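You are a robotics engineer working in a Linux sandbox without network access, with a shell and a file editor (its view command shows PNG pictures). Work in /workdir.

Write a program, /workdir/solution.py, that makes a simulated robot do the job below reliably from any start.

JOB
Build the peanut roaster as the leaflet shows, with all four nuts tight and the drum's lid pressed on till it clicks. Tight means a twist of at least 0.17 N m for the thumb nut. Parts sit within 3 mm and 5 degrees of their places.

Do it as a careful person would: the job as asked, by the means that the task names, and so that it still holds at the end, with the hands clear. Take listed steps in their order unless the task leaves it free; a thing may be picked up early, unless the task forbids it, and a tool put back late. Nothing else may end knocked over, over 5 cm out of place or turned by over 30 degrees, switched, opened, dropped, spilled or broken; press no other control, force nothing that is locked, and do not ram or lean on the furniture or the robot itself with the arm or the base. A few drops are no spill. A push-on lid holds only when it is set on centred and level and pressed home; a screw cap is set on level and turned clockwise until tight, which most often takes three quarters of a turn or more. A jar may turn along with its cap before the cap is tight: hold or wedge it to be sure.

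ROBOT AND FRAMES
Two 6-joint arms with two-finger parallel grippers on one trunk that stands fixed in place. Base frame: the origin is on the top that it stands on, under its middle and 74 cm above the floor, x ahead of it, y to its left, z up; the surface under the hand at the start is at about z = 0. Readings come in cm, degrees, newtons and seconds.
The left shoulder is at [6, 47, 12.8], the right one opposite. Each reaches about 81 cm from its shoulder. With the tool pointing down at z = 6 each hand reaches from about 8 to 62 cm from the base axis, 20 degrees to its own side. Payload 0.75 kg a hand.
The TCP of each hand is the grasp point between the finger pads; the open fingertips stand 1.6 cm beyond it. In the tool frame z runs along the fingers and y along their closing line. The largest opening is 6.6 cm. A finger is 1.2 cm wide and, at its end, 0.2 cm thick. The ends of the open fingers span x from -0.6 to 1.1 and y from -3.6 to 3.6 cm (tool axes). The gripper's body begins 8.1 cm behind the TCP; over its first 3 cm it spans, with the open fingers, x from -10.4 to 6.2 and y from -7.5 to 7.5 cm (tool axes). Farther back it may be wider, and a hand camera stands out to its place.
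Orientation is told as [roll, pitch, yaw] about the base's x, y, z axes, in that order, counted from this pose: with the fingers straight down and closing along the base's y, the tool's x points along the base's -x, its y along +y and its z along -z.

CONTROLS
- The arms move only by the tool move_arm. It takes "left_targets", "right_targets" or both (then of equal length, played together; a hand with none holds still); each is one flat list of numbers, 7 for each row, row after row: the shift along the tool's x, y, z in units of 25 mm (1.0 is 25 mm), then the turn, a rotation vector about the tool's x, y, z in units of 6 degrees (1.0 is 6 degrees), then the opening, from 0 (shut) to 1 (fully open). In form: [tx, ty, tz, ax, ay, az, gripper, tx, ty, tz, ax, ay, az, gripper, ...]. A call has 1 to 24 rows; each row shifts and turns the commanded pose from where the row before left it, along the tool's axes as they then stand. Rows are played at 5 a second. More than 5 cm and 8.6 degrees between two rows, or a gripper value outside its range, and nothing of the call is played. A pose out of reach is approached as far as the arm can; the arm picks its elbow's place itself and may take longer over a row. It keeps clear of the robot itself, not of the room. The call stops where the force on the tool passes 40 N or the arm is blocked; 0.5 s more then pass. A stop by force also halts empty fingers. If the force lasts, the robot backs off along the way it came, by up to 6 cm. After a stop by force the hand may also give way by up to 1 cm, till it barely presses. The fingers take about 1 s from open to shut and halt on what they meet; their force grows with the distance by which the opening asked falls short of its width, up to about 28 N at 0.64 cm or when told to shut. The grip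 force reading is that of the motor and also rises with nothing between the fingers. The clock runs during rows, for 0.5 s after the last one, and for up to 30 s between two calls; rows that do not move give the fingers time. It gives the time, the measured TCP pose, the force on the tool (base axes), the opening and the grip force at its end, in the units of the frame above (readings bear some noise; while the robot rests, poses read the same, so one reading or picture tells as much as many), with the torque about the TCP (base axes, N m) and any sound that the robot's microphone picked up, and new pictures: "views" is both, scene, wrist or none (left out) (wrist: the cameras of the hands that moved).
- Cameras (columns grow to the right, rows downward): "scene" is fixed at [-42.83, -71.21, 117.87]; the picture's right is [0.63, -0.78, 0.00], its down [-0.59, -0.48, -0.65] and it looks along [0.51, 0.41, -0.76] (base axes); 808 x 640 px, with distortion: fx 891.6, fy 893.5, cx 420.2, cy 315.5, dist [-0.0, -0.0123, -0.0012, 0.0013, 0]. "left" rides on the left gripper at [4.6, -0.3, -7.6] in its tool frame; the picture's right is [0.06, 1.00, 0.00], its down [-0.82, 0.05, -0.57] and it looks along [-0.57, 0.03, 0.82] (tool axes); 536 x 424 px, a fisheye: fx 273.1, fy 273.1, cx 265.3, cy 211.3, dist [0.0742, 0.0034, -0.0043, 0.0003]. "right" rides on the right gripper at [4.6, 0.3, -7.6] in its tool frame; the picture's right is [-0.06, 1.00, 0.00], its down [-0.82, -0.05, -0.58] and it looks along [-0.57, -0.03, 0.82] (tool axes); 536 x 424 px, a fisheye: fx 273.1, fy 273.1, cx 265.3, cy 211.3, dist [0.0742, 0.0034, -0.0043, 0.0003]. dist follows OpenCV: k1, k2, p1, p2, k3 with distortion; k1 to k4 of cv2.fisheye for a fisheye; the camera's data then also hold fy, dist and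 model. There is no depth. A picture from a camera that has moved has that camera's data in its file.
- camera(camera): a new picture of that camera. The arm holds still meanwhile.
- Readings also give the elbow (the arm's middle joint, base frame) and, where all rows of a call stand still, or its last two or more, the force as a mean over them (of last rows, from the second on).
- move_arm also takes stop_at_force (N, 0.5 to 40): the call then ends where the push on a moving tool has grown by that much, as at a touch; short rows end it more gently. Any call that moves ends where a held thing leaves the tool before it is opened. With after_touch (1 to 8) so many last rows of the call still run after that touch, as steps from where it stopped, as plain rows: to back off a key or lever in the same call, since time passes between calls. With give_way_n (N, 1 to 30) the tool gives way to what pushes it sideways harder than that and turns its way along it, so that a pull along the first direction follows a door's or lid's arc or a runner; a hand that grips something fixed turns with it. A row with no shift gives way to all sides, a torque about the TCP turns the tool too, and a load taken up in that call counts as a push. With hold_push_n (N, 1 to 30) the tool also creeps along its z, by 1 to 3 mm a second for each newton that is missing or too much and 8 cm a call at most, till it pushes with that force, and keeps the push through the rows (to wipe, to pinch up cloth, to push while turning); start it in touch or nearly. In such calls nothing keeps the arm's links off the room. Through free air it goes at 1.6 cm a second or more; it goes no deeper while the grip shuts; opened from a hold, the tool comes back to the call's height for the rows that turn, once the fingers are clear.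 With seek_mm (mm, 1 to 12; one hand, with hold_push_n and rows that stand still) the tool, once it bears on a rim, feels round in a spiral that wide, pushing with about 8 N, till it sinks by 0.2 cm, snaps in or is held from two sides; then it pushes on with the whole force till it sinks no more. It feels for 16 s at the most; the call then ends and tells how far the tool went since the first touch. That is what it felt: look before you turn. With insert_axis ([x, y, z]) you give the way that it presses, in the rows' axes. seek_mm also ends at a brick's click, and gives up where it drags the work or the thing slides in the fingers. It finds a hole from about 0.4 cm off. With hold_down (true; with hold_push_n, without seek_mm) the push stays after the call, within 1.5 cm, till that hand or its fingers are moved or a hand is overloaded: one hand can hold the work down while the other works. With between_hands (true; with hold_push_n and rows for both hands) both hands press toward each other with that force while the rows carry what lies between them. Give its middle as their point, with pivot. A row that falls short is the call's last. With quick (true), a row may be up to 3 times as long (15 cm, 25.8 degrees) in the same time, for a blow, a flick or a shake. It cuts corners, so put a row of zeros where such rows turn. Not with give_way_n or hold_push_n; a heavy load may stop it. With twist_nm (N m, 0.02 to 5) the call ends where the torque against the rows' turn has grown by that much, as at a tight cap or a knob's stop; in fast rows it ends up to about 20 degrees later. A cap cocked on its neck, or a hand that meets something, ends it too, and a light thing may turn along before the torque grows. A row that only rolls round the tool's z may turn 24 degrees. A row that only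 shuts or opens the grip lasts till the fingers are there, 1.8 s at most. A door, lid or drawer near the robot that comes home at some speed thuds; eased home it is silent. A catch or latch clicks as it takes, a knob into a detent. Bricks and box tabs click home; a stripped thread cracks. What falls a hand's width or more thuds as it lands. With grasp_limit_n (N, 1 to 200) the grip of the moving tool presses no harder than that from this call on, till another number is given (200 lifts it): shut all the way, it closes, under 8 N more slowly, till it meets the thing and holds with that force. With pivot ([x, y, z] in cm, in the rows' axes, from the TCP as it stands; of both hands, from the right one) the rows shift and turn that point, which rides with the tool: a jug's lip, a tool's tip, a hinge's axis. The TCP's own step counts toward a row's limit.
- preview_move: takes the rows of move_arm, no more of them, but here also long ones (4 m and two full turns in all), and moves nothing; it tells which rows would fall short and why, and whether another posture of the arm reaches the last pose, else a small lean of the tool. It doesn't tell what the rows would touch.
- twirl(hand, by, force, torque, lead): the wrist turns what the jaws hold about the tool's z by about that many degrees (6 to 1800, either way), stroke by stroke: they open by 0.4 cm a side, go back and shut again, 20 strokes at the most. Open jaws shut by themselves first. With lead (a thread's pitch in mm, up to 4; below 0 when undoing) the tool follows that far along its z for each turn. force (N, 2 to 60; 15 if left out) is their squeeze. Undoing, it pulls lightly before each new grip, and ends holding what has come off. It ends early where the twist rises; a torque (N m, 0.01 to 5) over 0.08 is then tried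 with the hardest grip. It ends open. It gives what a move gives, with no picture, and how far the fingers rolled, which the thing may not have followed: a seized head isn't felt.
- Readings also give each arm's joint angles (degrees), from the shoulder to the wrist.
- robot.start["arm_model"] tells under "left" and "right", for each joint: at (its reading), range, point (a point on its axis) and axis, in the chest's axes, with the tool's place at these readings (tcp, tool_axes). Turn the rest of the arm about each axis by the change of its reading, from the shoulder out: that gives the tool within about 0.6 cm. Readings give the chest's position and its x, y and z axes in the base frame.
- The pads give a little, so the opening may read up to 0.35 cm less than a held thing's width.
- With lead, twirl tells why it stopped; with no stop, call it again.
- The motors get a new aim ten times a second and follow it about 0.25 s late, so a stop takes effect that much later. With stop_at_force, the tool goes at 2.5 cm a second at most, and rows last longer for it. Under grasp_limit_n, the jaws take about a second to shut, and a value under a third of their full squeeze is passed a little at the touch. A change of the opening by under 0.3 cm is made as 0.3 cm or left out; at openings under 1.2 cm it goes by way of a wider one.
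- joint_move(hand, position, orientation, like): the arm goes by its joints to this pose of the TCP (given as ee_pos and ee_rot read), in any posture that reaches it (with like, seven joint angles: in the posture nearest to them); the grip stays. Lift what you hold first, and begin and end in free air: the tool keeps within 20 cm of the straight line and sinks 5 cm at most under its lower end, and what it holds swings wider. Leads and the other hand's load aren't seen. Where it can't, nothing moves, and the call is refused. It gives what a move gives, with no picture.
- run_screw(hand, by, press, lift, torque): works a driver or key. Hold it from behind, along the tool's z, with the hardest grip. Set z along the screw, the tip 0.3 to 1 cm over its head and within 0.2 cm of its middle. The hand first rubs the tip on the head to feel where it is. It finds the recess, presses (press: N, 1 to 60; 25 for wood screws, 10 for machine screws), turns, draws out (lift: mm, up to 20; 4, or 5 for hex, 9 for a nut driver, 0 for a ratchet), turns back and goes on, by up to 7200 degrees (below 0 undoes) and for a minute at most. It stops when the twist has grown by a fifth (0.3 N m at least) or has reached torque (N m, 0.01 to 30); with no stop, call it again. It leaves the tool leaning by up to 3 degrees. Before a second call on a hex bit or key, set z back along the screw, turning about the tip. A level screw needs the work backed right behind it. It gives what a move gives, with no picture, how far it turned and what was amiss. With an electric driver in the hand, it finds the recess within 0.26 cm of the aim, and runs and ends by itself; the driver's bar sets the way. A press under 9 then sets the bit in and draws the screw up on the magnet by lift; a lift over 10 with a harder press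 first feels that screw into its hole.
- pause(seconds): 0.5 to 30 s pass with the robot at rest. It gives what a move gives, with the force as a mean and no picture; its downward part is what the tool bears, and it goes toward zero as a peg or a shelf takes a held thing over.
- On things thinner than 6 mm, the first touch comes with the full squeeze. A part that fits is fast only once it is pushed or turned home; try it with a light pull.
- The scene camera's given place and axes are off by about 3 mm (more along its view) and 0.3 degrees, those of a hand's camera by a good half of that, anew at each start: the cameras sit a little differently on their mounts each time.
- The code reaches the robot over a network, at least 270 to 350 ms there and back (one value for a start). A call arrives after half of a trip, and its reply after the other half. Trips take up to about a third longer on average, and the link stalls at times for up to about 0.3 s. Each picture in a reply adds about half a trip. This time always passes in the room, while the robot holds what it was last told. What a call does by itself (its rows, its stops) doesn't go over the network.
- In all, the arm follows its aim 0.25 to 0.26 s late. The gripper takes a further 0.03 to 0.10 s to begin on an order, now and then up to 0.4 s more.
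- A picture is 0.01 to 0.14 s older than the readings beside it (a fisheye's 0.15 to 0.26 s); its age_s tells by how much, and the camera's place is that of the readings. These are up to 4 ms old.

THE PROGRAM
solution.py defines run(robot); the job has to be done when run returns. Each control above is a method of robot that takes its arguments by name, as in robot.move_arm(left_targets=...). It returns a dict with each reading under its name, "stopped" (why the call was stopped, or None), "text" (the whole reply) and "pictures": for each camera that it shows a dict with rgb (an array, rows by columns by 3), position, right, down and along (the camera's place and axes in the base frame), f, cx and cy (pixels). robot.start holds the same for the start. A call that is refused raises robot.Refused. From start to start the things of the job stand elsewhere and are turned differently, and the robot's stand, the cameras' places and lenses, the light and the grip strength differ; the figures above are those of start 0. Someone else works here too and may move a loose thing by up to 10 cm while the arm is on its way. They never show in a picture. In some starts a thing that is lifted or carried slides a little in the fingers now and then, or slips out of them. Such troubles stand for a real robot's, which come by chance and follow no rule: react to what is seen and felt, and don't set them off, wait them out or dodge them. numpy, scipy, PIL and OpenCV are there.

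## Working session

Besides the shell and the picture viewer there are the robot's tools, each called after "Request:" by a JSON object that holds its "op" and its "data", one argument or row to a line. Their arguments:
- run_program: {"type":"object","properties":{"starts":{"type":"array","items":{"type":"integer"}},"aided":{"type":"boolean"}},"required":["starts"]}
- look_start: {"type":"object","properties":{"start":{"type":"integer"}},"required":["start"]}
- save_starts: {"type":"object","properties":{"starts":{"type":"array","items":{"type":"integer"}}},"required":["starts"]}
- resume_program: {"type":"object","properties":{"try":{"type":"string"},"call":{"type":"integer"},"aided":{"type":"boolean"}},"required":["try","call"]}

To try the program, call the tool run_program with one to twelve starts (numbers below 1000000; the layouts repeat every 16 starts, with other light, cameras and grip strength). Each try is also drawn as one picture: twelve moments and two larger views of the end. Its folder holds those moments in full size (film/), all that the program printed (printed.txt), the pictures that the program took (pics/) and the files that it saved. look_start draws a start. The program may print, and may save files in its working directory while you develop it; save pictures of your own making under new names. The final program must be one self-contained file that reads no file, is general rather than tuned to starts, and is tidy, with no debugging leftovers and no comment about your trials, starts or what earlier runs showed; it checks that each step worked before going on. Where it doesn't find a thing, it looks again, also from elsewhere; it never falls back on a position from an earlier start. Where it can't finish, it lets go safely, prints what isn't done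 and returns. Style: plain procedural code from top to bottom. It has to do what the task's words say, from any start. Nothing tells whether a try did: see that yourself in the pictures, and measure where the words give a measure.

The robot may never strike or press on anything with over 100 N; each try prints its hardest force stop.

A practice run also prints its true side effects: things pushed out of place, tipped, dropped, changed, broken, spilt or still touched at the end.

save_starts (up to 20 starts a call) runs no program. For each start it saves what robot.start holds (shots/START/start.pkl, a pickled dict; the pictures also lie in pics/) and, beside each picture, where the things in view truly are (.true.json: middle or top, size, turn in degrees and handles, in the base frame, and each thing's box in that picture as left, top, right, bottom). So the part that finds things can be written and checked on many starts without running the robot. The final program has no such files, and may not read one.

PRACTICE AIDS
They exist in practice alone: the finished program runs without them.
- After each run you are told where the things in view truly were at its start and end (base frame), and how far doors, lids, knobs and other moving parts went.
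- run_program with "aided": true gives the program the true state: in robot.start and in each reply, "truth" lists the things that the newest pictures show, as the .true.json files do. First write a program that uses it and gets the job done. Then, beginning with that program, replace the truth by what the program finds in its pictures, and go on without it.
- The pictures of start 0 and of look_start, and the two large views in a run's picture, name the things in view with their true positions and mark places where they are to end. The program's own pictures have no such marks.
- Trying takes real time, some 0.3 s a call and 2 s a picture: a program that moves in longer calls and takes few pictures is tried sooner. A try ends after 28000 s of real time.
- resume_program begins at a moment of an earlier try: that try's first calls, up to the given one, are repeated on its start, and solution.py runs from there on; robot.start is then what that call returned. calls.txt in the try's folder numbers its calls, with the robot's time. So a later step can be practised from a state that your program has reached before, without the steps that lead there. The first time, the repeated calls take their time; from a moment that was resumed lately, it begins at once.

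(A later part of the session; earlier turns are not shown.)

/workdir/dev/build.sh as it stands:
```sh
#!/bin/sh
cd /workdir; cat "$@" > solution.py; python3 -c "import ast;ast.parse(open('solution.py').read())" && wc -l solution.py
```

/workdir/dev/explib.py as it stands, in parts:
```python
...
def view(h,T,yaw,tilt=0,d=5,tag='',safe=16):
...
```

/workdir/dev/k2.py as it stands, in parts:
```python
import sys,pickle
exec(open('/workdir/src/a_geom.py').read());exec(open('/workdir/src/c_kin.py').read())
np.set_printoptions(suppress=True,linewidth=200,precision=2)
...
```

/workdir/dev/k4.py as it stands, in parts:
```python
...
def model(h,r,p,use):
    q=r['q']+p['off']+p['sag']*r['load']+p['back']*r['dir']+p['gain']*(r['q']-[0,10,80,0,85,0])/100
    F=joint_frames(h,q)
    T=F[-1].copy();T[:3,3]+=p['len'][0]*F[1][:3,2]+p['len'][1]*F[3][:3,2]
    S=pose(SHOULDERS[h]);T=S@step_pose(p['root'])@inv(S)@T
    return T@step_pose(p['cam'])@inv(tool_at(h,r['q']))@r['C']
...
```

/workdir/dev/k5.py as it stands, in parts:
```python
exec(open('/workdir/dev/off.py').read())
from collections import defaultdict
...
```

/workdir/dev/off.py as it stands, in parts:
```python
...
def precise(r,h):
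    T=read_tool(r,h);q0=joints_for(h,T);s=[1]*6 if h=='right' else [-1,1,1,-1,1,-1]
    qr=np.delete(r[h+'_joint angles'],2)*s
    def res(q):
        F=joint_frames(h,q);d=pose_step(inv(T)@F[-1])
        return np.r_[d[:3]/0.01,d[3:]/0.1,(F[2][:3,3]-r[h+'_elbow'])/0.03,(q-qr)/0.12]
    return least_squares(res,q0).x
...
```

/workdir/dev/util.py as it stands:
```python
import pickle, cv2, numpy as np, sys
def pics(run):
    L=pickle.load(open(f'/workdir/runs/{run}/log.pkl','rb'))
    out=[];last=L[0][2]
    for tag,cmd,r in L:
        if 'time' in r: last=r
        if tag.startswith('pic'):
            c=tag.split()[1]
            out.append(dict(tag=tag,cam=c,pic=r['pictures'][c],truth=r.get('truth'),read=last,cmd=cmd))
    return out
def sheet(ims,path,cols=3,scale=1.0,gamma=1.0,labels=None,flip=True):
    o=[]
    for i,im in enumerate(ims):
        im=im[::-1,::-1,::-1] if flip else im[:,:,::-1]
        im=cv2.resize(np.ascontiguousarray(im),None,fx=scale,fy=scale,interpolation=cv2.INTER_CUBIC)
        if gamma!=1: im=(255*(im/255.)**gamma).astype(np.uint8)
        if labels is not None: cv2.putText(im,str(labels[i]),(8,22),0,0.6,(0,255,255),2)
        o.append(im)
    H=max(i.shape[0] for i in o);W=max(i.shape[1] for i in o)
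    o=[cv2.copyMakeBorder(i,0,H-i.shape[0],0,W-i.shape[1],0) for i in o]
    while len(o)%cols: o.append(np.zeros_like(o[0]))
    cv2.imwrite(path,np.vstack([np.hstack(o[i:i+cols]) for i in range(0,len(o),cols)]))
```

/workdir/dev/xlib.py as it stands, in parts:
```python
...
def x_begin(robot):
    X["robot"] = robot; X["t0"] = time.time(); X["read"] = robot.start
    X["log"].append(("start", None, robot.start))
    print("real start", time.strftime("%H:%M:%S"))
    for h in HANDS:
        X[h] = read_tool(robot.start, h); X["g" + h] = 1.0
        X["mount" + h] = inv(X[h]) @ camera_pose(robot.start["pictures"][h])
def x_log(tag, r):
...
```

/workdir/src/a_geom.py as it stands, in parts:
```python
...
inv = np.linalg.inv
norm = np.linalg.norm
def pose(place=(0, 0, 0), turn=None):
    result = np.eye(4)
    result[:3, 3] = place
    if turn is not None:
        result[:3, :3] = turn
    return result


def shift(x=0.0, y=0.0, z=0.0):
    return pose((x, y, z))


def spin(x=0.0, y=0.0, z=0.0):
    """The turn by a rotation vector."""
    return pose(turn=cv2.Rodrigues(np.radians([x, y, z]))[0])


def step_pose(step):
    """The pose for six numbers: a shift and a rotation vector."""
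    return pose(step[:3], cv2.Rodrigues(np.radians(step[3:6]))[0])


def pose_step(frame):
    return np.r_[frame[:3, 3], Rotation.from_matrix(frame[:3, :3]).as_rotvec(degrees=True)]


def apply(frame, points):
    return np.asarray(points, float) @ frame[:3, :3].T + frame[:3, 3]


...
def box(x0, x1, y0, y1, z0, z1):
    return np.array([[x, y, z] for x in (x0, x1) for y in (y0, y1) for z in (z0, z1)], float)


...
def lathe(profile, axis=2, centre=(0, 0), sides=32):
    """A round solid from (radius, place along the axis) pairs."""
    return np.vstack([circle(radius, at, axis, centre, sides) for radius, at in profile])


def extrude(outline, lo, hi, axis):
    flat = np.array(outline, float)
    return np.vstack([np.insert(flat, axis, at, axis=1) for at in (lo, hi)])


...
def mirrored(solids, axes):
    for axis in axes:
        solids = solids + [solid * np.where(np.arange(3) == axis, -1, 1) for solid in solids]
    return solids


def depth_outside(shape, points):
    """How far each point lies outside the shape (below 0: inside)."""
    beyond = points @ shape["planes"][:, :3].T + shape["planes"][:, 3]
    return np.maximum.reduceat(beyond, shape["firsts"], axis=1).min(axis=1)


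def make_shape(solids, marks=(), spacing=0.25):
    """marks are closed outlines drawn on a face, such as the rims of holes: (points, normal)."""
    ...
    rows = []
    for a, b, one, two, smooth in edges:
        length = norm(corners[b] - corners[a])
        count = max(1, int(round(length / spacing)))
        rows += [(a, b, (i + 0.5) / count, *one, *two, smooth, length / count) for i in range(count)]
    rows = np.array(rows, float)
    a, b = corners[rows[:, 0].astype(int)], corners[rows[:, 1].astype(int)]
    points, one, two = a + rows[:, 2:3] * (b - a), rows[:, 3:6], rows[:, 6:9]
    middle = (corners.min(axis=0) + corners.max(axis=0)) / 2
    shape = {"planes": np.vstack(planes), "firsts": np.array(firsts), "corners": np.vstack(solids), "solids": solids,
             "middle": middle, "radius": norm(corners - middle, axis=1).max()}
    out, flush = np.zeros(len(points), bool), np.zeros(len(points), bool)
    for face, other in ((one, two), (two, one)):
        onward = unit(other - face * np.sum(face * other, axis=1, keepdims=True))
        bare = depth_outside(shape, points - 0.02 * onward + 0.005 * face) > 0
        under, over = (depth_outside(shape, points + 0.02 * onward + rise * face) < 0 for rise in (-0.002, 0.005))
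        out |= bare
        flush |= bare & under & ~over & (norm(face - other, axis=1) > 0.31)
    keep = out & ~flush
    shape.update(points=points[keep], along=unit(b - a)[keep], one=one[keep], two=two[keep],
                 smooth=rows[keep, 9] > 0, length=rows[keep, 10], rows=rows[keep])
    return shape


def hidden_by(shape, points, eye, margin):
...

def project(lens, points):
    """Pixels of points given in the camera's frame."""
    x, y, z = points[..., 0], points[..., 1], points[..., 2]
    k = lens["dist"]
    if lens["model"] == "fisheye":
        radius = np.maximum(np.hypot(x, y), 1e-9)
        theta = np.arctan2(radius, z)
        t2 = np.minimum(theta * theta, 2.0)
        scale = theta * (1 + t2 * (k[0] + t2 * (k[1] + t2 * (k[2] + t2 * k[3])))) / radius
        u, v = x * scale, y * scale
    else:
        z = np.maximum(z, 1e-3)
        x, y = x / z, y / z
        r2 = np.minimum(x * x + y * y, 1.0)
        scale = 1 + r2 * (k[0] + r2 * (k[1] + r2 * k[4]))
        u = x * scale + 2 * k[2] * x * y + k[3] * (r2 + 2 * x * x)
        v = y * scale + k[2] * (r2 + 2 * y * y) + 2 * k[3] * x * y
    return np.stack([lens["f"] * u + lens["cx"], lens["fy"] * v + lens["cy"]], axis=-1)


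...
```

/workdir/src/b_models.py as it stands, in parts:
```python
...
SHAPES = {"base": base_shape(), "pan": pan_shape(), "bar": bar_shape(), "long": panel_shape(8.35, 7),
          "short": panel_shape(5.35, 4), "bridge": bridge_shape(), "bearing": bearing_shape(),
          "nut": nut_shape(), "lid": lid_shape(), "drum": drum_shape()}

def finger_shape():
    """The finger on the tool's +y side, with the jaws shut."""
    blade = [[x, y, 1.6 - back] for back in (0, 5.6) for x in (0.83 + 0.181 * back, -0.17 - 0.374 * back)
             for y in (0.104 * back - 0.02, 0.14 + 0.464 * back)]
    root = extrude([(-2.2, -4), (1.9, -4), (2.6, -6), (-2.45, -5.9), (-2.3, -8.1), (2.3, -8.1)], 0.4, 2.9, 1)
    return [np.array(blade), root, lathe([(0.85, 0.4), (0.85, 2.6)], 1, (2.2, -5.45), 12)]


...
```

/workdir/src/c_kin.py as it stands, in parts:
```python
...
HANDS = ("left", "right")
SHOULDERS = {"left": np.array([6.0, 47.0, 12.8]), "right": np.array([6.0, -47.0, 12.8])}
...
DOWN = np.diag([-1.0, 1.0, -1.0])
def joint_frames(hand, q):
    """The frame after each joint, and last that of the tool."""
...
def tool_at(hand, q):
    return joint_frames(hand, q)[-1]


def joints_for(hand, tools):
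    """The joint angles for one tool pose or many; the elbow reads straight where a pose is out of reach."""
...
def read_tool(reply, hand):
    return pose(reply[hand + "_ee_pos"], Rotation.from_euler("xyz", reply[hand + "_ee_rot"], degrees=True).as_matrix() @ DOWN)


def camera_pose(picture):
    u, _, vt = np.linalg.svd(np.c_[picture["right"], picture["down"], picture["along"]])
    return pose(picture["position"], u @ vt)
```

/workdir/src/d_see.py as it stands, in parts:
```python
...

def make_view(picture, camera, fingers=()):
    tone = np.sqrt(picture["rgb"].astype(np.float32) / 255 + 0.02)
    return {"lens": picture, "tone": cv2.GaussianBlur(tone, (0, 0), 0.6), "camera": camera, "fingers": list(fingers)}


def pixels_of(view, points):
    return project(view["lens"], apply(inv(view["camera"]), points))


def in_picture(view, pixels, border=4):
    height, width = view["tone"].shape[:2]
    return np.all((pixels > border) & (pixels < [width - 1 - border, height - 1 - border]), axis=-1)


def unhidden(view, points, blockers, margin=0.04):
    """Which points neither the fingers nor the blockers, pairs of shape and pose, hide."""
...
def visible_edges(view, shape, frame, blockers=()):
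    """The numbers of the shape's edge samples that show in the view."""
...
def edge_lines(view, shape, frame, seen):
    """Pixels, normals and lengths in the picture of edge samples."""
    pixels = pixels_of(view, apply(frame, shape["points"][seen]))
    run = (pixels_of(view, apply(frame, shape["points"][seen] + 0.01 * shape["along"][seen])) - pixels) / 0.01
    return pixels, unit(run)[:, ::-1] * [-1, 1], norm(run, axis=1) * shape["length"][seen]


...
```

View /workdir/viz/a.png

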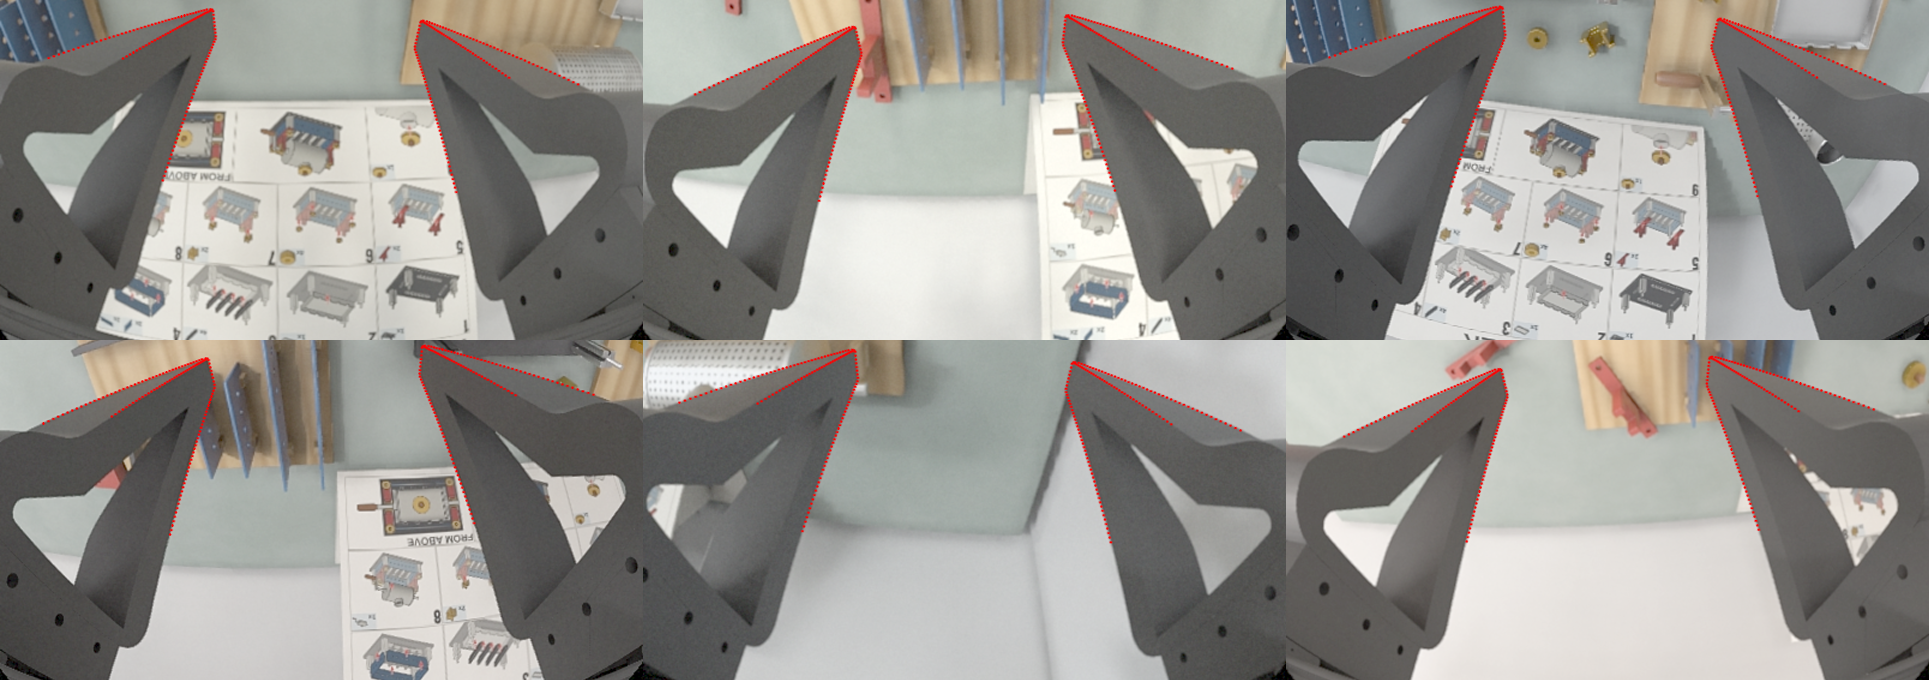

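```bash
cd /workdir; python3 - <<'EOF'
s=open('src/b_models.py').read()
a=s.index("def finger_shape():")
s=s[:a]+'''# ---------------------------------------------------------------- the gripper and the room

FINGER = [np.array([[x, y, 1.5 - back] for back in (0, 5.6) for x in (0.89 + 0.186 * back, -0.11 - 0.369 * back)
                    for y in (0.104 * back - 0.02, 0.14 + 0.464 * back)]),
          extrude([(-2.2, -4.1), (1.9, -4.1), (2.6, -6), (-2.45, -5.9), (-2.3, -8.1), (2.3, -8.1)], 0.4, 2.9, 1),
          lathe([(0.85, 0.4), (0.85, 2.6)], 1, (2.25, -5.5), 8)]
FINGERS = {side: make_shape([solid * [1, side, 1] for solid in FINGER]) for side in (-1, 1)}
OPEN_BLADES = make_shape(mirrored([FINGER[0] + [0, 3.3, 0]], [1]), spacing=0.12)
PALM = make_shape([box(-2.6, 2.6, -7.5, 7.5, -11.2, -8.1), box(-10.4, -2.6, -2.4, 2.4, -13.5, -8.1),
                   box(2.6, 6.2, -1.6, 1.6, -10.5, -6.8), box(-3.2, 3.2, -3.5, 3.5, -23, -11.2)], spacing=1)
UPPER_LINK = make_shape([box(-8, -3.5, -3.2, 3.2, 10, 32), box(-3.5, 2.5, -4.5, 4.5, 27, 33)], spacing=2)
FORE_LINK = make_shape([box(-2.5, 2.5, -4, 4, 0, 30)], spacing=2)
ARM_FOOT = make_shape([lathe([(10.8, 0), (10.8, 1.2)], sides=12), lathe([(7.6, 1.2), (7.6, 8)], sides=12),
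                       lathe([(6, 8), (6, 16)], sides=12)], spacing=1)
TABLE = make_shape([box(-30, 90, -90, 90, -20, 0)], spacing=200)
WALL = make_shape([box(-30, 90, 0, 20, 0, 90)], spacing=200)
FURNITURE = make_shape([box(72, 90, -90, 90, 0, 90), lathe([(6, 0), (6, 70)], sides=8),
                        extrude([(54, 0), (61, 32), (75, 32), (75, 0)], -21, 28, 1)], spacing=2)
'''
open('src/b_models.py','w').write(s)
s=open('src/a_geom.py').read()
s=s.replace('''    middle = (corners.min(axis=0) + corners.max(axis=0)) / 2
''','''    lo, hi = corners.min(axis=0), corners.max(axis=0)
''').replace('''"middle": middle, "radius": norm(corners - middle, axis=1).max()}''','''"middle": (lo + hi) / 2, "radius": norm(corners - (lo + hi) / 2, axis=1).max(), "bounds": box(*np.c_[lo, hi].ravel())}''')
s=s.replace('''                 smooth=rows[keep, 9] > 0, length=rows[keep, 10], rows=rows[keep])
''','''                 smooth=rows[keep, 9] > 0, length=rows[keep, 10], rows=rows[keep])
    skin = np.vstack([shape["corners"], shape["points"]])
    shape["skin"] = skin[np.unique(np.round(skin / 0.4), axis=0, return_index=True)[1]]
''')
s=s.replace('''def project(lens, points):''','''def body(shape, frame):
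    """A shape at a pose, with the box round it."""
    corners = apply(frame, shape["bounds"])
    return shape, frame, corners.min(axis=0), corners.max(axis=0)


def clearance(bodies, others, enough):
    """About the least distance between two sets of bodies, up to enough; below 0 where they overlap."""
    least = enough
    for one in bodies:
        for two in others:
            if np.all(one[2] < two[3] + least) and np.all(two[2] < one[3] + least):
                for probe, solid in ((one, two), (two, one)):
                    points = apply(probe[1], probe[0]["skin"])
                    points = points[np.all((points > solid[2] - enough) & (points < solid[3] + enough), axis=1)]
                    if len(points):
                        least = min(least, depth_outside(solid[0], apply(inv(solid[1]), points)).min())
    return least


def project(lens, points):''')
open('src/a_geom.py','w').write(s)
s=open('src/c_kin.py').read()
s+='''

def true_tool(model, hand, q):
    """Where the tool truly is at the joint readings q.

    The model holds the errors of the six readings, of the arm's footing and of the camera's mount.
    """
    return shift(*SHOULDERS[hand]) @ step_pose(model[6:12]) @ shift(*-SHOULDERS[hand]) @ tool_at(hand, q + model[:6])


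def readings_for(model, hand, tools):
    """The joint readings at which the tool truly has these poses."""
    footing = shift(*SHOULDERS[hand]) @ step_pose(model[6:12]) @ shift(*-SHOULDERS[hand])
    return joints_for(hand, inv(footing) @ tools) - model[:6]


def finger_frames(tool, opening):
    return [(FINGERS[side], tool @ shift(y=side * opening / 2)) for side in (-1, 1)]


def hand_bodies(tool, opening):
    return [body(*finger) for finger in finger_frames(tool, opening)] + [body(PALM, tool)]


def link_bodies(hand, q):
    frames = joint_frames(hand, q)
    return [body(UPPER_LINK, frames[1]), body(FORE_LINK, frames[3])]
'''
open('src/c_kin.py','w').write(s)
EOF
cat > dev/design.py <<'EOF'
exec(open('/workdir/dev/off.py').read())
r=pickle.load(open('shots/0/start.pkl','rb'))
h='right';pic=r['pictures'][h];M=inv(read_tool(r,h))@camera_pose(pic)
def down(x, y, z, yaw=0.0, tilt=0.0): return shift(x, y, z) @ spin(z=yaw) @ spin(y=-tilt) @ pose(turn=DOWN)
rng=np.random.default_rng(int(sys.argv[1]))
room=[body(FURNITURE,np.eye(4)),body(WALL,shift(y=-59.5)@spin(z=180)),body(make_shape([box(0,70,-60,60,0,14)],spacing=100),np.eye(4))]
cells=np.array([[x,y,1.] for x in np.arange(13,61,3) for y in np.arange(-61,3,3) if not(x>52 and y>-25) and np.hypot(x-6,y+47)>12])
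B=shift(32,0,0)@spin(z=90)
SD=np.r_[1,.7,.7,3,2,3,.35,.35,.15,.3,.4,.3,.08,.04,.08,.17,.17,.17]
def jac(q):
    f=lambda m:true_tool(m,h,q)@M@step_pose(m[12:])
    C=f(np.zeros(18));return C,[f(e*0.01)@inv(C) for e in np.eye(18)]
cands=[]
while len(cands)<1500:
    q=np.round(rng.uniform([-10,-22,35,-45,40,-160],[85,45,135,45,115,160])/5)*5
    T=tool_at(h,q)
    if not(16<T[2,3]<32) or T[2,2]>-0.7 or T[1,3]>-6: continue
    if clearance(hand_bodies(T,6.6),room,3)<2.9 or clearance(link_bodies(h,q),room[:2],1)<0.9: continue
    C,D=jac(q);v=dict(lens=pic,tone=np.zeros((424,536)),camera=C,fingers=finger_frames(T,6.6))
    ok=in_picture(v,pixels_of(v,cells),25)&unhidden(v,cells,[])&unhidden(v,cells+[1.5,0,0],[])&unhidden(v,cells-[0,1.5,0],[])
    ray=cells-C[:3,3];d=norm(ray,axis=1);cov=ok*(30/d)**2*(-ray[:,2]/d)**0.5
    seen=visible_edges(v,SHAPES['base'],B);info=np.zeros((21,21))
    pts=np.array([[x,y,z] for x in(23,41) for y in(-12,12) for z in (0,7.)]+[[32,0,0]])
    full=(in_picture(v,pixels_of(v,pts),10)&unhidden(v,pts,[])).mean()
    if full>0.75 and norm(C[:3,3]-B[:3,3])<48:
        px,n,l=edge_lines(v,SHAPES['base'],B,seen);P=apply(B,SHAPES['base']['points'][seen])
        Ds=[inv(x) for x in D]+[shift(x=.01),shift(y=.01),B@spin(z=.01)@inv(B)]
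        J=np.array([np.sum((pixels_of(v,apply(x,P))-px)*n,1)/0.01 for x in Ds]).T
        info=(J.T*(0.6*l/4))@J
    cands.append((q,T,cov,info,full))
test=[]
for x,y,z,yaw,t in [(32,-4,4,0,0),(32,-4,4,90,10),(28,3,8,170,-20),(38,-6,10,-80,0),(42,-25,5,0,0),(22,-30,2,60,0),(45,-45,4,-90,0),(28,-55,4,30,0),(18,-8,2,120,0),(32,-8,10,180,0)]:
    T=down(x,y,z,yaw,t);q=joints_for(h,T);C,D=jac(q)
    J=np.array([pose_step(inv(T)@d@T)/0.01 for d in D]+[pose_step(inv(T)@inv(x)@T)/0.01 for x in (shift(x=.01),shift(y=.01),B@spin(z=.01)@inv(B))]).T
    test.append(J*np.array([1,1,1,.3,.3,.3])[:,None])
Jt=np.vstack(test);P0=np.diag(1/np.r_[SD,10,10,10]**2)
def cost(S):
    V=inv(P0+sum(cands[i][3] for i in S));c=np.sort(np.array([cands[i][2] for i in S]),0)
    e=np.sqrt(np.mean(np.sum((Jt@V)*Jt,1)));g=np.mean(np.maximum(1-c[-1]/0.9,0)**2+np.maximum(1-c[-2]/0.7,0)**2+0.5*np.maximum(1-c[-3]/0.5,0)**2)
    return e*3+g*2,e,g
N=9;S=list(rng.choice(len(cands),N))
for it in range(4):
    for k in range(N): S[k]=min(range(len(cands)),key=lambda i:cost(S[:k]+[i]+S[k+1:])[0])
print(cost(S))
S.sort(key=lambda i:cands[i][0][5])
for i in S: print(list(map(int,cands[i][0])),cands[i][1][:3,3],round(cands[i][4],2),round(cands[i][2].mean(),2))
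c=np.sort(np.array([cands[i][2] for i in S]),0);print(c[-1].min(),c[-2].min(),cells[c[-2]<0.35][:,:2].tolist())
EOF
(python3 dev/design.py 1 > /tmp/d1.txt &  python3 dev/design.py 2 > /tmp/d2.txt; wait; cat /tmp/d1.txt /tmp/d2.txt)
```

```text
(np.float64(0.17723091405291058), np.float64(0.031185222042027116), np.float64(0.04183762396341462))
[50, 15, 75, -15, 60, -125] [43.82 -8.89 23.53] 0.78 0.22
[15, -15, 115, -30, 75, -105] [ 37.21 -48.62  20.76] 0.0 0.32
[25, 15, 65, -25, 110, -100] [ 44.96 -37.58  27.51] 0.56 0.34
[15, -15, 110, -25, 90, -60] [ 33.59 -48.35  22.67] 0.22 0.34
[-5, 10, 80, -30, 105, -50] [ 40.93 -59.74  24.6 ] 0.0 0.18
[45, 5, 90, 5, 65, -10] [ 36.9  -13.87  20.85] 0.78 0.17
[35, 0, 95, 15, 105, 20] [ 26.95 -26.24  22.07] 0.22 0.38
[25, 30, 60, 35, 110, 70] [ 40.72 -18.93  20.43] 0.78 0.35
[75, 10, 75, 0, 95, 75] [16.6  -7.43 23.95] 0.78 0.26
0.44082100469637936 0.2473695251382106 [[13.0, -61.0]]
(np.float64(0.18640192675568662), np.float64(0.030904310336506917), np.float64(0.04684449787308293))
[25, -15, 110, -35, 65, -145] [ 42.1  -41.62  25.2 ] 0.0 0.29
[5, 25, 65, -20, 100, -85] [ 51.03 -49.81  18.99] 0.11 0.36
[60, 15, 75, -10, 105, -30] [ 28.08 -15.46  21.24] 0.78 0.31
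[10, -20, 105, -20, 115, -15] [ 25.09 -49.92  27.96] 0.0 0.23
[25, -10, 115, 0, 105, 0] [ 23.81 -38.7   18.32] 0.11 0.31
[55, 25, 60, 20, 105, 70] [26.06 -6.85 21.58] 0.78 0.31
[15, 25, 60, 40, 95, 115] [ 48.63 -22.34  24.75] 0.78 0.32
[55, -10, 95, 30, 65, 120] [21.71 -8.78 31.11] 1.0 0.21
[25, 5, 100, 45, 60, 140] [ 40.71 -17.32  20.  ] 1.0 0.29
0.4724575538284391 0.3064521365861985 [[58.0, -49.0]]
```

```bash
cd /workdir; cat > dev/k6.py <<'EOF'
exec(open('/workdir/dev/off.py').read())
def loads(h,q):
    F=joint_frames(h,q);out=[]
    masses=[(1,0.8,F[1]@shift(z=20)),(2,0.7,F[3]@shift(z=18)),(4,0.9,F[5]@shift(z=9))]
    for j,ax in enumerate((2,1,1,2,1,2)):
        a=F[j][:3,ax];p=F[j][:3,3]
        out.append(sum(np.cross(M[:3,3]-p,[0,0,-m])@a for k,m,M in masses if k>=j)/50)
    return np.array(out)
for st,h in ((0,'right'),(2,'right'),(4,'left'),(4,'right'),(5,'left'),(5,'right')):
    L=pickle.load(open(f'runs/005_start{st}/log.pkl','rb'));rows=[];prev=None
    for tag,cmd,r in L[1:]:
        if tag=='set '+h: dset=pose_step(inv(cmd[h])@read_tool(r,h))
        if tag.startswith('pic') or not tag.endswith(h): continue
        c=joints_for(h,cmd[h]);q=precise(r,h)
        if prev is not None and tag.split()[0] in('view','away','park','arrive'): rows.append((cmd[h],q,c-prev,loads(h,q)))
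        prev=c
    T=np.array([r[0] for r in rows]);Q=np.array([r[1] for r in rows]);D=np.array([r[2] for r in rows]);G=np.array([r[3] for r in rows])
    def err(x): return Q-joints_for(h,T@step_pose(x[:6]))-(x[6:12]*G-(x[12:18]+x[18:24]*np.abs(G))*np.sign(D))
    def res(x): return np.r_[(err(x)*(np.abs(D)>2)).ravel()/0.15,x[:3]/0.5,x[3:6]/1,x[6:12]/2,x[18:24]/0.5]
    s=least_squares(res,np.zeros(24));x=s.x
    print(st,h,'dset',dset,'delta',x[:6],'\n   sag',x[6:12],'fr',x[12:18],'frload',x[18:],'rms',np.sqrt(((err(x)*(np.abs(D)>2))**2).mean(0)),'G',G.mean(0))
EOF
python3 dev/k6.py
```

```text
0 right dset [-0.05  0.12  0.21  0.    0.9  -0.1 ] delta [ 0.01  0.05 -0.1  -0.19  0.13 -0.13] 
   sag [ 0.    0.89  0.45  3.24 -2.58  0.  ] fr [0.07 0.52 0.47 0.18 0.18 0.22] frload [ 0.    0.2  -0.1  -0.14 -0.15  0.  ] rms [0.25 0.21 0.23 0.19 0.22 0.23] G [0.   1.25 0.79 0.01 0.01 0.  ]
2 right dset [-0.28  0.12  0.23 -0.1   0.5   0.  ] delta [ 0.03 -0.05 -0.1   0.05  0.03  0.07] 
   sag [ 0.    0.78  0.51  3.76 -1.23  0.  ] fr [0.1  0.56 0.63 0.1  0.17 0.17] frload [ 0.    0.16 -0.24  0.28  0.02  0.  ] rms [0.2  0.15 0.24 0.16 0.21 0.21] G [ 0.    1.31  0.8  -0.03  0.01  0.  ]
4 left dset [-0.09 -0.09  0.19 -0.    0.6   0.1 ] delta [-0.04 -0.    0.05 -0.02 -0.02  0.  ] 
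   sag [ 0.    0.65  0.57  4.39  2.26 -0.  ] fr [0.07 0.25 0.29 0.13 0.22 0.21] frload [-0.    0.32  0.22  0.14  0.01  0.  ] rms [0.15 0.22 0.27 0.1  0.2  0.2 ] G [ 0.    1.15  0.8  -0.    0.01  0.  ]
4 right dset [-0.08  0.11  0.24  0.    0.8   0.  ] delta [-0.02 -0.07  0.1   0.07  0.05  0.13] 
   sag [0.   0.51 0.65 2.74 1.83 0.  ] fr [0.06 0.25 0.8  0.17 0.21 0.18] frload [ 0.    0.32 -0.31 -0.19 -0.08  0.  ] rms [0.19 0.21 0.27 0.17 0.21 0.26] G [ 0.    0.95  0.82 -0.01  0.03  0.  ]
5 left dset [-0.11 -0.06  0.23  0.    0.9  -0.1 ] delta [ 0.04 -0.06  0.04  0.05  0.05 -0.09] 
   sag [0.   0.69 0.56 3.07 1.69 0.  ] fr [0.06 0.24 0.34 0.13 0.14 0.18] frload [0.   0.36 0.19 0.13 0.01 0.  ] rms [0.13 0.18 0.2  0.09 0.19 0.18] G [0.   1.28 0.79 0.02 0.01 0.  ]
5 right dset [-0.21  0.11  0.18 -0.1   0.5   0.1 ] delta [-0.08 -0.13 -0.04  0.08 -0.03  0.11] 
   sag [-0.    0.71  0.53  3.8   5.87  0.  ] fr [0.08 0.27 0.11 0.18 0.21 0.28] frload [0.   0.3  0.3  0.19 0.02 0.  ] rms [0.29 0.21 0.37 0.23 0.24 0.36] G [ 0.    1.14  0.81 -0.02  0.03  0.  ]
```

```bash
cd /workdir; cat > src/e_move.py <<'EOF'


# ---------------------------------------------------------------- moving and looking

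OPEN = 6.6
ROW_UNITS = np.array([2.5, 2.5, 2.5, 6.0, 6.0, 6.0])
JOINT_AXES = (2, 1, 1, 2, 1, 2)
LINK_WEIGHTS = ((1, 0.8, 20.0), (3, 0.7, 18.0), (5, 0.9, 9.0))
JOINT_GIVE = np.array([0.0, 0.014, 0.011, 0.07, 0.07, 0.0])
JOINT_DRAG = np.array([0.07, 0.3, 0.3, 0.15, 0.2, 0.2])
SIGNS = {"left": np.array([-1, 1, 1, -1, 1, -1]), "right": np.ones(6)}

ROBOT = {}
ARMS = {}
WORLD = {"parts": [], "boards": [], "wall": 59.5}


class Trouble(Exception):
    """A step did not work."""


def connect(robot):
    ROBOT.update(link=robot, reply=robot.start)
    for hand in HANDS:
        tool, lens = read_tool(robot.start, hand), robot.start["pictures"][hand]
        ARMS[hand] = {"aim": joints_for(hand, tool), "opening": OPEN, "model": np.zeros(18), "held": None,
                      "mount": inv(tool) @ camera_pose(lens), "lens": lens}


def call(name, **arguments):
    ROBOT["reply"] = getattr(ROBOT["link"], name)(**arguments)
    return ROBOT["reply"]


def read_joints(hand):
    return joints_for(hand, read_tool(ROBOT["reply"], hand))


def tool_now(hand):
    return true_tool(ARMS[hand]["model"], hand, read_joints(hand))


def width_now(hand):
    return ROBOT["reply"][hand + "_grip_width"]


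def joints_to(hand, tools):
    return readings_for(ARMS[hand]["model"], hand, tools)


def mount_of(hand):
    return ARMS[hand]["mount"] @ step_pose(ARMS[hand]["model"][12:])


def aim_view(view):
    """Give the view the camera's pose and the fingers that follow from its joint readings."""
    tool = true_tool(ARMS[view["hand"]]["model"], view["hand"], view["joints"])
    view.update(tool=tool, camera=tool @ mount_of(view["hand"]), fingers=finger_frames(tool, view["width"]))
    return view


def look(hand):
    picture = ROBOT["link"].camera(camera=hand)["pictures"][hand]
    joints = joints_for(hand, camera_pose(picture) @ inv(ARMS[hand]["mount"]))
    return aim_view(dict(make_view(picture), hand=hand, joints=joints, width=width_now(hand)))


def droop(hand, q, way):
    """How far the joints come to rest from their aim, under their load and after turning this way."""
    frames = joint_frames(hand, q)
    load = np.zeros(6)
    for link, weight, reach in LINK_WEIGHTS:
        centre = frames[link][:3, 3] + reach * frames[link][:3, 2]
        for joint in range(link + 1):
            arm, axis = centre - frames[joint][:3, 3], frames[joint][:3, JOINT_AXES[joint]]
            load[joint] += weight * (arm[0] * axis[1] - arm[1] * axis[0])
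    sag = JOINT_GIVE * load
    return sag - (JOINT_DRAG + 0.4 * np.abs(sag)) * np.tanh(np.asarray(way) / 0.5)


def short_rows(hand, start, corners, stride=4.6, turn=8.3):
    """Joint poses through the corners that lie no more than a row apart."""
    rows = []
    for corner in corners:
        count = 1
        while True:
            steps = [start + (corner - start) * i / count for i in range(count + 1)]
            tools = [tool_at(hand, q) for q in steps]
            moves = np.array([pose_step(inv(a) @ b) for a, b in zip(tools, tools[1:])])
            excess = max(norm(moves[:, :3], axis=1).max() / stride, norm(moves[:, 3:], axis=1).max() / turn)
            if excess <= 1:
                break
            count = max(count + 1, int(count * excess))
        rows += steps[1:]
        start = corner
    return rows


def drive(paths, **options):
    """Send each hand in paths through its joint aims; tells whether they all ran without a stop."""
    paths = {hand: short_rows(hand, ARMS[hand]["aim"], corners) for hand, corners in paths.items()}
    count = max(map(len, paths.values()))
    for first in range(0, count, 24):
        targets = {}
        for hand, path in paths.items():
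            arm, rows = ARMS[hand], []
            for q in (path + path[-1:] * count)[first:min(first + 24, count)]:
                rows += [*(pose_step(inv(tool_at(hand, arm["aim"])) @ tool_at(hand, q)) / ROW_UNITS), arm["opening"] / OPEN]
                arm["aim"] = q
            targets[hand + "_targets"] = [float(number) for number in rows]
        if call("move_arm", views="none", **targets, **options)["stopped"]:
            for hand in paths:
                ARMS[hand]["aim"] = read_joints(hand)
            return False
    return True
EOF
python3 - <<'EOF'
s=open('/workdir/src/d_see.py').read()
s=s.replace('''def make_view(picture, camera, fingers=()):''','''def make_view(picture):''').replace('''cv2.GaussianBlur(tone, (0, 0), 0.6), "camera": camera, "fingers": list(fingers)}''','''cv2.GaussianBlur(tone, (0, 0), 0.6)}''')
open('/workdir/src/d_see.py','w').write(s)
EOF
cat > dev/logwrap.py <<'EOF'


# ---- development log
import pickle, time, traceback
DEVLOG = {"calls": [], "notes": []}
class Logged:
    def __init__(self, robot):
        self.robot, self.start, self.Refused = robot, robot.start, robot.Refused
        DEVLOG["start"] = self.strip(robot.start)
    def strip(self, r):
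        return dict(r, pictures={c: {k: v for k, v in p.items() if k != "rgb"} for c, p in (r.get("pictures") or {}).items()})
    def __getattr__(self, name):
        def f(**kw):
            try:
                r = getattr(self.robot, name)(**kw)
            except self.Refused as e:
                DEVLOG["calls"].append((name, kw, {"refused": str(e)})); note("REFUSED", name, str(e)[:300]); raise
            DEVLOG["calls"].append((name, kw, self.strip(r)))
            if r.get("stopped"): note("STOPPED", name, r["stopped"])
            return r
        return f
def note(*words):
    np.set_printoptions(suppress=True, linewidth=250, precision=2)
    line = "[%d %.0fs] " % (len(DEVLOG["calls"]), ROBOT["reply"]["time"]) + " ".join(("%.2f" % w) if isinstance(w, float) else str(w) for w in words)
    DEVLOG["notes"].append(line)
    with open("notes.txt", "a") as f: f.write(line + "\n")
real_run = run
def run(robot):
    t0 = time.time()
    try:
        real_run(Logged(robot))
    except Exception:
        print(traceback.format_exc()[-1500:])
    finally:
        pickle.dump(DEVLOG, open("log.pkl", "wb")); print("real %.0f cpu %.0f" % (time.time() - t0, time.process_time()))
EOF
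cat > dev/e5.py <<'EOF'
SURVEY = np.array([[25, -15, 110, -35, 65, -145], [5, 25, 65, -20, 100, -85], [15, -15, 110, -25, 90, -60], [10, -15, 105, -20, 115, -15],
                   [35, 0, 95, 15, 105, 20], [50, 15, 75, -15, 60, -125], [60, 15, 75, -10, 105, -30], [75, 10, 75, 0, 95, 75],
                   [25, 30, 60, 35, 110, 70], [25, 5, 100, 45, 60, 140], [55, -10, 95, 30, 65, 120]], float)
PARK = np.array([10, -15, 105, 0, 90, 0.0])
def run(robot):
    connect(robot)
    drive({h: [PARK * SIGNS[h]] for h in HANDS})
    order = {"right": [0, 1, 2, 3, 4, 5, 6, 7, 8, 9, 10], "left": [10, 9, 8, 7, 6, 5, 4, 3, 2, 1, 0]}
    order = {"right": [3, 2, 1, 0, 3, 4, 5, 6, 7, 8, 9, 10], "left": [10, 9, 8, 7, 6, 5, 4, 3, 2, 1, 0, 3]}
    for i in range(12):
        drive({h: [SURVEY[order[h][i]] * SIGNS[h]] for h in HANDS})
        for h in HANDS: look(h)
    drive({h: [PARK * SIGNS[h]] for h in HANDS})
    robot.camera(camera="scene")
EOF
python3 - <<'EOF'
exec(open('/workdir/dev/off.py').read())
exec(open('/workdir/src/e_move.py').read());exec(open('/workdir/dev/e5.py').read())
order = {"right": [3, 2, 1, 0, 3, 4, 5, 6, 7, 8, 9, 10], "left": [10, 9, 8, 7, 6, 5, 4, 3, 2, 1, 0, 3]}
room=[body(FURNITURE,np.eye(4)),body(WALL,shift(y=59.5))];low=[body(make_shape([box(0,70,-60,60,0,14)],spacing=100),np.eye(4))]
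seq={h:[PARK*SIGNS[h]]+[SURVEY[i]*SIGNS[h] for i in order[h]]+[PARK*SIGNS[h]] for h in HANDS}
for i in range(13):
    P={h:short_rows(h,seq[h][i],[seq[h][i+1]]) for h in HANDS};n=max(map(len,P.values()));o=[]
    for k in range(n):
        Q={h:P[h][min(k,len(P[h])-1)] for h in HANDS};B={h:hand_bodies(tool_at(h,Q[h]),6.6) for h in HANDS}
        o.append([clearance(B['left']+link_bodies('left',Q['left']),B['right']+link_bodies('right',Q['right']),15)]+[clearance(B[h],room,9) for h in HANDS]+[clearance(B['left'],low,9),clearance(B['right'],low,9),clearance(link_bodies('left',Q['left']),room,9)])
    print(i,n,np.min(o,0))
EOF
```

```text
0 13 [15.    9.    9.    7.92  7.76  4.29]
1 8 [15.    9.    9.    3.4   6.83  4.69]
2 12 [15.    3.22  9.    3.62  3.13  6.6 ]
3 12 [15.    5.83  9.    5.07  3.98  7.97]
4 20 [15.    6.19  9.    5.7   8.81  8.01]
5 12 [15.    9.    9.    4.83  6.25  8.33]
6 22 [15.    9.    9.    4.71  4.71  6.49]
7 12 [15.    5.38  9.    6.78  4.83  6.48]
8 11 [15.    5.57  5.83  6.83  5.73  6.69]
9 7 [15.    6.19  4.67  3.13  4.99  7.75]
10 12 [15.    6.87  4.68  3.98  3.4   5.34]
11 20 [15.    5.38  9.    8.81  5.01  5.44]
12 13 [15.    6.1   9.    7.76  7.85  7.09]
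```

```bash
cd /workdir; dev/build.sh src/a_geom.py src/b_models.py src/c_kin.py src/d_see.py src/e_move.py dev/e5.py dev/logwrap.py
```

```text
666 solution.py
```

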